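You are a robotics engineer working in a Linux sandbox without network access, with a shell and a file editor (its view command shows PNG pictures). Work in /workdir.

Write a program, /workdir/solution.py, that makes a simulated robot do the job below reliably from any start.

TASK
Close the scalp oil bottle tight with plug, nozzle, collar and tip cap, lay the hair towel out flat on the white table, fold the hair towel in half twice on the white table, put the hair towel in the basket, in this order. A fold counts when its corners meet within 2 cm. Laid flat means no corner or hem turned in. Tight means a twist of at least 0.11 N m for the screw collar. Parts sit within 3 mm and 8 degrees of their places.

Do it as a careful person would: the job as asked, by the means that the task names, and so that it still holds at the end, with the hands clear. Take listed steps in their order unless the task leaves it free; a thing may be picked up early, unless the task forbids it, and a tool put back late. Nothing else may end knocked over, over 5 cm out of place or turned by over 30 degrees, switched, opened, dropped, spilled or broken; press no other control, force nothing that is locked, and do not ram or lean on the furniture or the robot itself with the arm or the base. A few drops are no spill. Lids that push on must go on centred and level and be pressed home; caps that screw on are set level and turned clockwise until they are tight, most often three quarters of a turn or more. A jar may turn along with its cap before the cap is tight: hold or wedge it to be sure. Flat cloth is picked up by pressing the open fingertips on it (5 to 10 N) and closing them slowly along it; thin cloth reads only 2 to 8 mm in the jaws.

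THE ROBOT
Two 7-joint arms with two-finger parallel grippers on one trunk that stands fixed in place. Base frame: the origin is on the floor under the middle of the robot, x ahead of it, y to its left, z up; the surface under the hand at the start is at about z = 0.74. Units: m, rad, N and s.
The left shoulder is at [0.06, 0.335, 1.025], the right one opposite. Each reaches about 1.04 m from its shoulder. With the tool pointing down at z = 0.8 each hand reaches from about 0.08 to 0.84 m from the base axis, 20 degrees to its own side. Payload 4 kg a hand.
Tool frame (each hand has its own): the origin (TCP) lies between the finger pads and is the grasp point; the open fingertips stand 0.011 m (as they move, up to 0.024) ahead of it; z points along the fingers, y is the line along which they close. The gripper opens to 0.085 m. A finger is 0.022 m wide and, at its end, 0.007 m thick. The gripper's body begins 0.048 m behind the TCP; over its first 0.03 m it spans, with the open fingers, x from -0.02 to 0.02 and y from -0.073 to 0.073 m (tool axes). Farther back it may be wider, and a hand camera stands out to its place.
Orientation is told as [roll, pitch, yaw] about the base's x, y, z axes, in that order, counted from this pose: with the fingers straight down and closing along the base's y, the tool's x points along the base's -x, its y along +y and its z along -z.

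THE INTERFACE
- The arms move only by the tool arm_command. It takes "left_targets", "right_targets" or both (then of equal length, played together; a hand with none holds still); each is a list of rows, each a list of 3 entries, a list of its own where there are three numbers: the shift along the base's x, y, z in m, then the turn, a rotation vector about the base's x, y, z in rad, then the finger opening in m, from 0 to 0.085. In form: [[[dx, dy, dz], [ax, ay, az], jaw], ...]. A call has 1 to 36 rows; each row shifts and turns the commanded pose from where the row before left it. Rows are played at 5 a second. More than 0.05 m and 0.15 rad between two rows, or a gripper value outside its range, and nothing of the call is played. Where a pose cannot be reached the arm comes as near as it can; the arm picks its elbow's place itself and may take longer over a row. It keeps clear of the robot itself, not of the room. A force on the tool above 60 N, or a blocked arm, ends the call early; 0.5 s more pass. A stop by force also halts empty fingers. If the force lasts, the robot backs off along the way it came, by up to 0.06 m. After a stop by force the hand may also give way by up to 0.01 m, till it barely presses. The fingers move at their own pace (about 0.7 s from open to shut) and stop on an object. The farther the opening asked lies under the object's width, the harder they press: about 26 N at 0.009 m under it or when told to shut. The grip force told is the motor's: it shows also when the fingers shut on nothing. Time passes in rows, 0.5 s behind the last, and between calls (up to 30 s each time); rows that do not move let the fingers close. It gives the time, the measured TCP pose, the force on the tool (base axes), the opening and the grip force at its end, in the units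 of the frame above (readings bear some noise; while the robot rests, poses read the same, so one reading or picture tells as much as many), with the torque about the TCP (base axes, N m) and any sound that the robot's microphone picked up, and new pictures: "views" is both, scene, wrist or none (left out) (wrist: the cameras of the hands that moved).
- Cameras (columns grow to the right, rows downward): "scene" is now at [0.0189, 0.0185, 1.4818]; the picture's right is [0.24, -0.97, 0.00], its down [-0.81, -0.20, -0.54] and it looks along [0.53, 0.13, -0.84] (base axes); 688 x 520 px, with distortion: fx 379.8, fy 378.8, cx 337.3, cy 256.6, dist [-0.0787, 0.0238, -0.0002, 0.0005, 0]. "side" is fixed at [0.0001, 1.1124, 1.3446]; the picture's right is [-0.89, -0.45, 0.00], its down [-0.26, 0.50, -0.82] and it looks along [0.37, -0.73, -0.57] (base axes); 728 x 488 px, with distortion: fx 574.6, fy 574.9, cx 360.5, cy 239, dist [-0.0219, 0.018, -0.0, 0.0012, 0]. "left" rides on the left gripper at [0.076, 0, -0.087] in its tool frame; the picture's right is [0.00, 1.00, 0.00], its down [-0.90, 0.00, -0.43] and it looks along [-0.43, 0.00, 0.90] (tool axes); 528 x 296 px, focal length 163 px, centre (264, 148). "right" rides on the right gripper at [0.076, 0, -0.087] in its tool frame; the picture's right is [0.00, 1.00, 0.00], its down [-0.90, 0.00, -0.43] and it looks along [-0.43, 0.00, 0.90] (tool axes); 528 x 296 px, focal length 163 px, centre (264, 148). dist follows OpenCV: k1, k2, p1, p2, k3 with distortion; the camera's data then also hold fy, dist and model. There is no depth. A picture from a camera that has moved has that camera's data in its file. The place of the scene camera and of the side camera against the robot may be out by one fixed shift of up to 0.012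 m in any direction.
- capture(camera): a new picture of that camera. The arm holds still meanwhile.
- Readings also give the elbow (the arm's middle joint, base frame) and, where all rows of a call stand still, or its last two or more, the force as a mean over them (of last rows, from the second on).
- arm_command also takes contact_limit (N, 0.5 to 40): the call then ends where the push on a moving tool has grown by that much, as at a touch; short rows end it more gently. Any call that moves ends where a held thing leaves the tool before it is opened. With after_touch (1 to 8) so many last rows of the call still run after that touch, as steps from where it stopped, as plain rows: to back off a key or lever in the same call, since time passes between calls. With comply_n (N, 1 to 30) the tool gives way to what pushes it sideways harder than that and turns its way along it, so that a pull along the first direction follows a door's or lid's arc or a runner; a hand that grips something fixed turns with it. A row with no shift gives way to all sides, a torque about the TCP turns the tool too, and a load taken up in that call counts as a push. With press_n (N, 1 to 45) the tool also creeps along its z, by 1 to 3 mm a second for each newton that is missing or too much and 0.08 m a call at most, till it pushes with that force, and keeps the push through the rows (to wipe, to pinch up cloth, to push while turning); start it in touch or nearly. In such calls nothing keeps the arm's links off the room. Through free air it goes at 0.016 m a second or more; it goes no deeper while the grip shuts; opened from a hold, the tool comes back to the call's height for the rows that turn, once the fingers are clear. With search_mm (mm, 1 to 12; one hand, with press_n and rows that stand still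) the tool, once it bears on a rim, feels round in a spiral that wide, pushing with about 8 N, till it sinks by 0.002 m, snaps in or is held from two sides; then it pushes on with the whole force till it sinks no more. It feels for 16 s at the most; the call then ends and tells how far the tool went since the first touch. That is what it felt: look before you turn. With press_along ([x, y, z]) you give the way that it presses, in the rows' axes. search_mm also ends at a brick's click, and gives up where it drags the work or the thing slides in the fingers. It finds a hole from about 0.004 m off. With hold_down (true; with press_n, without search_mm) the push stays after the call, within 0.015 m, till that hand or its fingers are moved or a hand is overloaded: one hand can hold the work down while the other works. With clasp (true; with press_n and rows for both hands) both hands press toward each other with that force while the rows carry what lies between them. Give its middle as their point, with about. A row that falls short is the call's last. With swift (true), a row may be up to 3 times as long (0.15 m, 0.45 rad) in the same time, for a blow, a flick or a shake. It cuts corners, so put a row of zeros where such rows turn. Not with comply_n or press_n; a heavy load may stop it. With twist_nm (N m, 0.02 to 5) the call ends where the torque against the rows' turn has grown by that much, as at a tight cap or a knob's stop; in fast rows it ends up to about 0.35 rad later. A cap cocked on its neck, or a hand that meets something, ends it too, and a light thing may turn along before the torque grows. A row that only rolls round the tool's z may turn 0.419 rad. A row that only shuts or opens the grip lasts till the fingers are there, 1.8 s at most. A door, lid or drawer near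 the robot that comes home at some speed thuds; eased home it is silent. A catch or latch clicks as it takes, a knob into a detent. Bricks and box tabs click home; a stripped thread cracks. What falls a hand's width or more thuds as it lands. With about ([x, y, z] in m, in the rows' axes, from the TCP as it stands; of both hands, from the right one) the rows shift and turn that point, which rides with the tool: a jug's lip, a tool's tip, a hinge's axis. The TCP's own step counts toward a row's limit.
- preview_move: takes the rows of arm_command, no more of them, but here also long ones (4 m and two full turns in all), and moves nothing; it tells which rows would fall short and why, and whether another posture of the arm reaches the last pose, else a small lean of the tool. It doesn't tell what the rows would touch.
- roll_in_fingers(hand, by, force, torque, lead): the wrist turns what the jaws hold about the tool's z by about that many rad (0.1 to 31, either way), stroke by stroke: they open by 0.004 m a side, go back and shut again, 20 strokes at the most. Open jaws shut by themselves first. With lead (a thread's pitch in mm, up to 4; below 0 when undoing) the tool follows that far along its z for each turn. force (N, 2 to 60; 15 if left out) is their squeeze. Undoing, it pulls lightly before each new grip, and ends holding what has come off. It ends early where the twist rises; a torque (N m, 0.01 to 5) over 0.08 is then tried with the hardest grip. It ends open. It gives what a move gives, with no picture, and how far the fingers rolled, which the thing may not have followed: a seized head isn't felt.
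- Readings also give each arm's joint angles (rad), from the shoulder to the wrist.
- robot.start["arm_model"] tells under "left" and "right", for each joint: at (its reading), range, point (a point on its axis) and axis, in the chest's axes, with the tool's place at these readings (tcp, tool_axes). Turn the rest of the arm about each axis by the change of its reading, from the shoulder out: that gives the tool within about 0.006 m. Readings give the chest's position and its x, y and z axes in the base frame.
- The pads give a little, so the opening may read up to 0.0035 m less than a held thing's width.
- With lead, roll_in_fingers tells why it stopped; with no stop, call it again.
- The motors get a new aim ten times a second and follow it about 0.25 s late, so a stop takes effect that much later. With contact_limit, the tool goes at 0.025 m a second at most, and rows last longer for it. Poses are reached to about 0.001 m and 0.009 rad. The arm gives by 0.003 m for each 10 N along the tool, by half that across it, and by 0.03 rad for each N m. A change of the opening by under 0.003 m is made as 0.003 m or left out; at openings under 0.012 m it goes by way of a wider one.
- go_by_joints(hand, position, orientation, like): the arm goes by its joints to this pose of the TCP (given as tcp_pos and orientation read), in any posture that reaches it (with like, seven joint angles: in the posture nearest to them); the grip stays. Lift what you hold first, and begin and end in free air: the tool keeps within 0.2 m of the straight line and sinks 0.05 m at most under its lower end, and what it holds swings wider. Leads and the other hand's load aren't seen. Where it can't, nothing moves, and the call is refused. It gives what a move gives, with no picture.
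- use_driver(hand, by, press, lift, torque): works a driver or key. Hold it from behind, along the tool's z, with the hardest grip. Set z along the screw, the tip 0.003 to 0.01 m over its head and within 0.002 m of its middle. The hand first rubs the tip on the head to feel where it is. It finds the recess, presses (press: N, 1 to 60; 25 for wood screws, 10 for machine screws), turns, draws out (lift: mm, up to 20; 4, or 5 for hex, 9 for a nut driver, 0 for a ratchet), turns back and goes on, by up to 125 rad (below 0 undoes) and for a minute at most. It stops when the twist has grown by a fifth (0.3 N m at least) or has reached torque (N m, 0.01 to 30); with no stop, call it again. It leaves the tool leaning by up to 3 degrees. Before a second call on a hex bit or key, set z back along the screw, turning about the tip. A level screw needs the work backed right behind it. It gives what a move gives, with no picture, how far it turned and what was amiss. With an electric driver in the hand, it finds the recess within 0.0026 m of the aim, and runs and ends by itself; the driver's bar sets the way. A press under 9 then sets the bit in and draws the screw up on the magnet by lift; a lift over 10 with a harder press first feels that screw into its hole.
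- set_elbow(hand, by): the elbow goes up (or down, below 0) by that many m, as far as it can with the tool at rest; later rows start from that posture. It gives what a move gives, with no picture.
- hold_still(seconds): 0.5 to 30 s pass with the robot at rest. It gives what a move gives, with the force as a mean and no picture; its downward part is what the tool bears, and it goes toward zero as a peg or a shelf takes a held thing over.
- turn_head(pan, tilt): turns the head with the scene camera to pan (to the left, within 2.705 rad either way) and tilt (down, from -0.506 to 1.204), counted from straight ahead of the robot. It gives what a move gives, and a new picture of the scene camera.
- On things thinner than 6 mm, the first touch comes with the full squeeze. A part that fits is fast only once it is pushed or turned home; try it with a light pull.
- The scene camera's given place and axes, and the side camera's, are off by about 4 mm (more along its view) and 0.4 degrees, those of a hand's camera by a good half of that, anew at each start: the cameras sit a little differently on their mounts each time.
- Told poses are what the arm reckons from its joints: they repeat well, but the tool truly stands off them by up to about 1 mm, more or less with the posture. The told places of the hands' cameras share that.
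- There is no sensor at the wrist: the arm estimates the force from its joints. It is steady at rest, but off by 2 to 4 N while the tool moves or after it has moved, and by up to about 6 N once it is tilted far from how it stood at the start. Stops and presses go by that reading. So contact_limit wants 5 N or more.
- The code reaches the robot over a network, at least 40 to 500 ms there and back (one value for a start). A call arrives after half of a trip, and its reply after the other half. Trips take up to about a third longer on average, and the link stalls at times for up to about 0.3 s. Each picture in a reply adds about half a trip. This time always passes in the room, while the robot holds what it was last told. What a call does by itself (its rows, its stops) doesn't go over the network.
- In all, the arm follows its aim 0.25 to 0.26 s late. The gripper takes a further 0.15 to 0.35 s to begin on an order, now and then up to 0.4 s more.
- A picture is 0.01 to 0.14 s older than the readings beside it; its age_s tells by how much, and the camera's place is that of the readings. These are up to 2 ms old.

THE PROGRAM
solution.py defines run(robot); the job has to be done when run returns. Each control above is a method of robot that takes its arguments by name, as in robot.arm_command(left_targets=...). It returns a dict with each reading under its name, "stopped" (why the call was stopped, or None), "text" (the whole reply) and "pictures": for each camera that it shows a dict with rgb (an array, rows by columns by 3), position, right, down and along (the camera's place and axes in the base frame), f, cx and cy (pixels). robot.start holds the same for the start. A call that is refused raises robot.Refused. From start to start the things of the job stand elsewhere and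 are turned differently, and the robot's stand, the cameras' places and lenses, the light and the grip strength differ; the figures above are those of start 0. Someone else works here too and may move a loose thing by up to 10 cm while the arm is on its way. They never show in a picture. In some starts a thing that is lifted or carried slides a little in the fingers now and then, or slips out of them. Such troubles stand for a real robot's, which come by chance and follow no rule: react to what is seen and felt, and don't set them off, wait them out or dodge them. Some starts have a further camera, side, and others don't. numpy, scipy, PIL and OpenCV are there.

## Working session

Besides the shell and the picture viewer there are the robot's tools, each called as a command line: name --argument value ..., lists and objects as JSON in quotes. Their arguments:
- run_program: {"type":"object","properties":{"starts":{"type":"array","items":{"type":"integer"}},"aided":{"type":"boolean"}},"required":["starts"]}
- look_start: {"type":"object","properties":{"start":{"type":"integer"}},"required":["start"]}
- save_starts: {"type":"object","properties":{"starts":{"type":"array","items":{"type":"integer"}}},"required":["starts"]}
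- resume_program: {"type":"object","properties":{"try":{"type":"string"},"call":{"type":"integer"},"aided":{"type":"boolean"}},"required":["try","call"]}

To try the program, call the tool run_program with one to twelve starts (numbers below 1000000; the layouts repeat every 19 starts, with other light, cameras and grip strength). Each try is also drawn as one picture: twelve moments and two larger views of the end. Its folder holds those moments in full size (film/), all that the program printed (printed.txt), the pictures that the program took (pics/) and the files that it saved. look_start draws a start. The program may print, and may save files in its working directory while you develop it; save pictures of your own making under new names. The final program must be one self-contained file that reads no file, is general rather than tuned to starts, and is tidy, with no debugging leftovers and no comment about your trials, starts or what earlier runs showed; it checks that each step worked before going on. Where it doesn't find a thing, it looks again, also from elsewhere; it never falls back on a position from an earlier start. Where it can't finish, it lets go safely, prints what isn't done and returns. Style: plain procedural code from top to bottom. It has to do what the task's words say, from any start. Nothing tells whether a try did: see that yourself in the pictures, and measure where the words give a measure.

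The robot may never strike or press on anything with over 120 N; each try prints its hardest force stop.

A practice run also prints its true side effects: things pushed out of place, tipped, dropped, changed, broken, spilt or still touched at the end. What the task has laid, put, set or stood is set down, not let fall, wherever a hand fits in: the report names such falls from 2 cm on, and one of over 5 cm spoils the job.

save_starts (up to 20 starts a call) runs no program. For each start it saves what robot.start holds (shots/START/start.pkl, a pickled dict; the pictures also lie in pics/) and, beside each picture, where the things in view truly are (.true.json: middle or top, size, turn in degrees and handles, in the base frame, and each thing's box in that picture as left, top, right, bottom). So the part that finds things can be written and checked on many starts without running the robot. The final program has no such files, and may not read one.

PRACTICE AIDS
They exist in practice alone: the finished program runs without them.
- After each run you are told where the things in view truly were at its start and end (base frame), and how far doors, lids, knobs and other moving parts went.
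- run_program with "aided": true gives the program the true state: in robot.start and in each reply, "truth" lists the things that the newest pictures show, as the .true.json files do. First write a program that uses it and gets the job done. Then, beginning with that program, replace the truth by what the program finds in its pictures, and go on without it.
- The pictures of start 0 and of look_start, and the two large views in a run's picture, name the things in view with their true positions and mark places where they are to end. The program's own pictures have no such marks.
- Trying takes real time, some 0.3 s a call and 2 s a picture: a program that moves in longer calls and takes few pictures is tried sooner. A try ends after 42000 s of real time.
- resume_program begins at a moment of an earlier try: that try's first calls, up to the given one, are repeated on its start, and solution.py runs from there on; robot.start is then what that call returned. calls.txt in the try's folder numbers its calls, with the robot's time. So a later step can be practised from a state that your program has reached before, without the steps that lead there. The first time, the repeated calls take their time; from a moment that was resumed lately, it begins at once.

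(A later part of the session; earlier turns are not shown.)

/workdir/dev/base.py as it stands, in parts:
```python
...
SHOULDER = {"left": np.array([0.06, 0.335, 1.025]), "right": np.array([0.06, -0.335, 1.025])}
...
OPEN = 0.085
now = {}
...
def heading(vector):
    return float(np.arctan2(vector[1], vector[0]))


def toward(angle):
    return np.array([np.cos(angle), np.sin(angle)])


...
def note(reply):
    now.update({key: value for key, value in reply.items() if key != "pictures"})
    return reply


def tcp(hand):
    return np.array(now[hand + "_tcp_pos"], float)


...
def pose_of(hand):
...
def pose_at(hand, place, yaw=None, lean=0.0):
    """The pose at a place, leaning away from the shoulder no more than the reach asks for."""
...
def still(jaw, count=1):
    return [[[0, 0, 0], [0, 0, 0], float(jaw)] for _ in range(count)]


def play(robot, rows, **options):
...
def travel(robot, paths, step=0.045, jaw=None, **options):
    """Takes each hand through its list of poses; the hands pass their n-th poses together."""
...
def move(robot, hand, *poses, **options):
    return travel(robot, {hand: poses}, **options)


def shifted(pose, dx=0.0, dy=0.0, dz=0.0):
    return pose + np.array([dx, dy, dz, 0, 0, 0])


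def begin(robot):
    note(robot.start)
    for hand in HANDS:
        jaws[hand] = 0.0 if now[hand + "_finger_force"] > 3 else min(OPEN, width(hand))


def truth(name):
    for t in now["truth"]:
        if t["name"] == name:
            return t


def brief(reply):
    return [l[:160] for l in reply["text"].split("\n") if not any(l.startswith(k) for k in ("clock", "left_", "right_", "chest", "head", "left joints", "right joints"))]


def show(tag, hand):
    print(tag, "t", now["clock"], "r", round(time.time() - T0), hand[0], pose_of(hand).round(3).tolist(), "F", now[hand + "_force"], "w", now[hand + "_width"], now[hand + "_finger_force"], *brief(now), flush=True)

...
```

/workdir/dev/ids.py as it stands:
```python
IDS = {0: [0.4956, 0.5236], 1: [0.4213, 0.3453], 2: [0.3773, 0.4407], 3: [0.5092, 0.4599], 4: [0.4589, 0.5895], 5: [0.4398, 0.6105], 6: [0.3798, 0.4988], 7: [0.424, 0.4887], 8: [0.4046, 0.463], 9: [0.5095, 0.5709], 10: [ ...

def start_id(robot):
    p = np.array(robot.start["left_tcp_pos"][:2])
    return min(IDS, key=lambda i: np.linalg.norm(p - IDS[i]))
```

```bash
cd /workdir; cat > dev/b3.py <<'E'

TABLE = 0.74
FLOOR = 0.744
# name: gripped width, fingertips over its foot, height of its foot over the bottle's when it is home, height
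PARTS = {"drip plug": (0.011, 0.011, 0.091, 0.019), "nozzle": (0.017, 0.004, 0.102, 0.038),
         "screw collar": (0.030, 0.008, 0.096, 0.019), "tip cap": (0.014, 0.0075, 0.130, 0.016)}
LENS = np.array([0.076, 0.0, -0.087])


def ahead(w):
    return float(np.interp(w, [0, 0.015, 0.03, 0.05, 0.06, 0.085], [0.024, 0.0238, 0.023, 0.0205, 0.019, 0.011]))


def state(tag):
    print("   ", tag, "tcp", (tcp("left") * 1000).round(1).tolist(), *[f'{t["name"][:6]} {np.round(np.array(t["centre"]) * 1000).astype(int).tolist()} {t.get("yaw")} {t.get("tilt")};' for t in now["truth"] if t["name"] in PARTS or "bottle" in t["name"]], flush=True)


known = {}


def where(name):
    for t in now["truth"]:
        if "centre" in t:
            known[t["name"]] = np.array(t["centre"])
    return known[name]


def upright(xy, z, yaw):
    return np.array([xy[0], xy[1], z, yaw, 0, 0])


def over(robot, xy, z, yaw, tag, jaw=0.05):
    pose = upright(xy + 0.076 * toward(yaw), z + 0.15 - 0.087, yaw)
    here = pose_of("left")
    path = [pose]
    if np.linalg.norm(here[:2] - pose[:2]) > 0.03:
        top = max(here[2], pose[2], 0.92)
        path = [upright(here, top, here[3]), upright(pose, top, yaw), pose]
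    r = move(robot, "left", *path, jaw=jaw, views="wrist")
    print("PIC", tag, round(yaw, 2), *brief(r))
    state("over")


def run(robot):
    begin(robot)
    sid = start_id(robot)
    torque = [0.15, 0.2, 0.3, 0.2][sid % 4]
    lead = [2.5, 3.0, 2.0][sid % 3]
    print("START", sid, torque, lead)
    h = "left"
    T = np.array(truth("white table")["top"][:2])
    tray = where("small yellow tray")
    travel(robot, {"left": [upright(tray[:2] - [0.03, 0], 0.96, -np.pi)], "right": [pose_at("right", (0.40, T[1] - 0.15, 1.02), -np.pi)]}, views="both")
    spot = T + [-0.29, 0.17]
    psi = heading(spot - SHOULDER["right"][:2])
    for yaw in (-np.pi / 2, -1.5 * np.pi, -np.pi):
        over(robot, where("scalp oil bottle")[:2], FLOOR + 0.1, yaw, "bottle")
    home = where("scalp oil bottle")[:2]
    z = FLOOR + 0.089 + ahead(0.021)
    move(robot, h, upright(home, 0.92, -np.pi), jaw=0.04)
    move(robot, h, upright(home, z, -np.pi), step=0.025)
    play(robot, {h: still(0)}, views="wrist"); show("bottle gripped", h); state("g")
    via = np.array([home[0] - 0.03, spot[1]])
    move(robot, h, upright(home, z + 0.014, -np.pi), upright(via, z + 0.014, -np.pi), upright(spot, z + 0.004, -np.pi), step=0.025); state("carried")
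    move(robot, h, upright(spot, z - 0.009, -np.pi), step=0.004, contact_limit=6, views="wrist"); show("set", h); state("set")
    way = toward(psi)
    lean = np.radians(85)
    hold = np.array([*(spot - 0.006 * way), 0.788, psi - np.pi, lean * way[1], -lean * way[0]])
    back = hold - np.array([*(0.09 * way), 0, 0, 0, 0])
    r = move(robot, "right", shifted(back, dz=0.12), back, jaw=OPEN); show("right back", "right"); print(now["right_joint angles"], now["right_elbow"])
    r = move(robot, "right", hold, step=0.02, views="wrist"); show("right at", "right"); print(now["right_joint angles"], now["right_elbow"])
    play(robot, {h: still(0.04)})
    play(robot, {"right": still(0)}, views="wrist"); show("right holds", "right"); state("held")
    fit_yaw = psi - 2 * np.pi
    pick_yaw = -np.pi / 2
    top = 0.1
    for name, (d, tips, seat, height) in PARTS.items():
        for yaw in (fit_yaw + 1.5, fit_yaw):
            over(robot, where("scalp oil bottle")[:2], TABLE + top, yaw, "stack")
        b = where("scalp oil bottle")[:2]
        over(robot, where(name)[:2], FLOOR + 0.01, pick_yaw, name)
        if sid % 2:
            over(robot, where(name)[:2], FLOOR + 0.01, -np.pi, name)
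        over(robot, where(name)[:2], FLOOR + 0.01, pick_yaw, name)
        c = where(name)[:2]
        z = FLOOR + tips + ahead(d)
        move(robot, h, upright(c, 0.82, pick_yaw), jaw=d + 0.016)
        move(robot, h, upright(c, z, pick_yaw), step=0.02); show(name + " at", h)
        play(robot, {h: still(0)}, views="wrist"); show("gripped", h); state("g")
        seated = z - FLOOR + TABLE + seat
        clear = z - FLOOR + TABLE + top + 0.012
        move(robot, h, upright(c, clear + 0.01, pick_yaw), upright(b, clear + 0.01, fit_yaw), upright(b, clear - 0.005, fit_yaw), views="wrist"); show("above", h); state("a")
        note(robot.capture(camera="right"))
        move(robot, h, upright(b, seated - 0.004, fit_yaw), step=0.004, contact_limit=6, views="wrist"); show("touch", h); print("over seat", tcp(h)[2] - seated); state("t")
        if name == "screw collar":
            for k in range(2):
                r = note(robot.roll_in_fingers(hand=h, by=14.0, force=15, torque=torque, lead=lead)); show("rolled", h); print(now[h + "_moment"], now["right_moment"], now["right_force"])
                note(robot.capture(camera="right")); state("r")
                if "twist" in r["text"] or "torque" in r["text"]:
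                    break
        else:
            play(robot, {h: still(0, 8)}, press_n=22 if name != "nozzle" else 8, views="wrist"); show("pressed", h); print("over seat", tcp(h)[2] - seated); state("p")
        play(robot, {h: still(d + 0.016)})
        move(robot, h, upright(b, 0.93, pose_of(h)[3])); note(robot.capture(camera="right")); state("done")
        top = max(top, seat + height)
    over(robot, where("scalp oil bottle")[:2], TABLE + top, fit_yaw, "stack")
    b = where("scalp oil bottle")[:2]
    z = TABLE + 0.094 + ahead(0.03)
    move(robot, h, upright(b, 0.93, fit_yaw), jaw=0.046)
    move(robot, h, upright(b, z, fit_yaw), step=0.025)
    play(robot, {"right": still(OPEN)})
    play(robot, {h: still(0)}); show("collar gripped", h)
    move(robot, "right", back, shifted(back, dz=0.12), pose_at("right", (0.40, T[1] - 0.15, 1.02), -np.pi)); show("right away", "right"); print(now["right_joint angles"])
    move(robot, h, upright(b, z + 0.018, fit_yaw), upright(home, z + 0.018, fit_yaw), upright(home, z + 0.008, fit_yaw), step=0.025); state("back")
    move(robot, h, upright(home, z - 0.003, fit_yaw), step=0.004, contact_limit=6); show("set", h)
    play(robot, {h: still(0.046)})
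    move(robot, h, upright(home, 0.96, fit_yaw), views="both"); state("end")
E
cat dev/base.py dev/ids.py dev/b3.py > solution.py; python3 -c "import ast;ast.parse(open('solution.py').read())"
```

```text
(no output)
```

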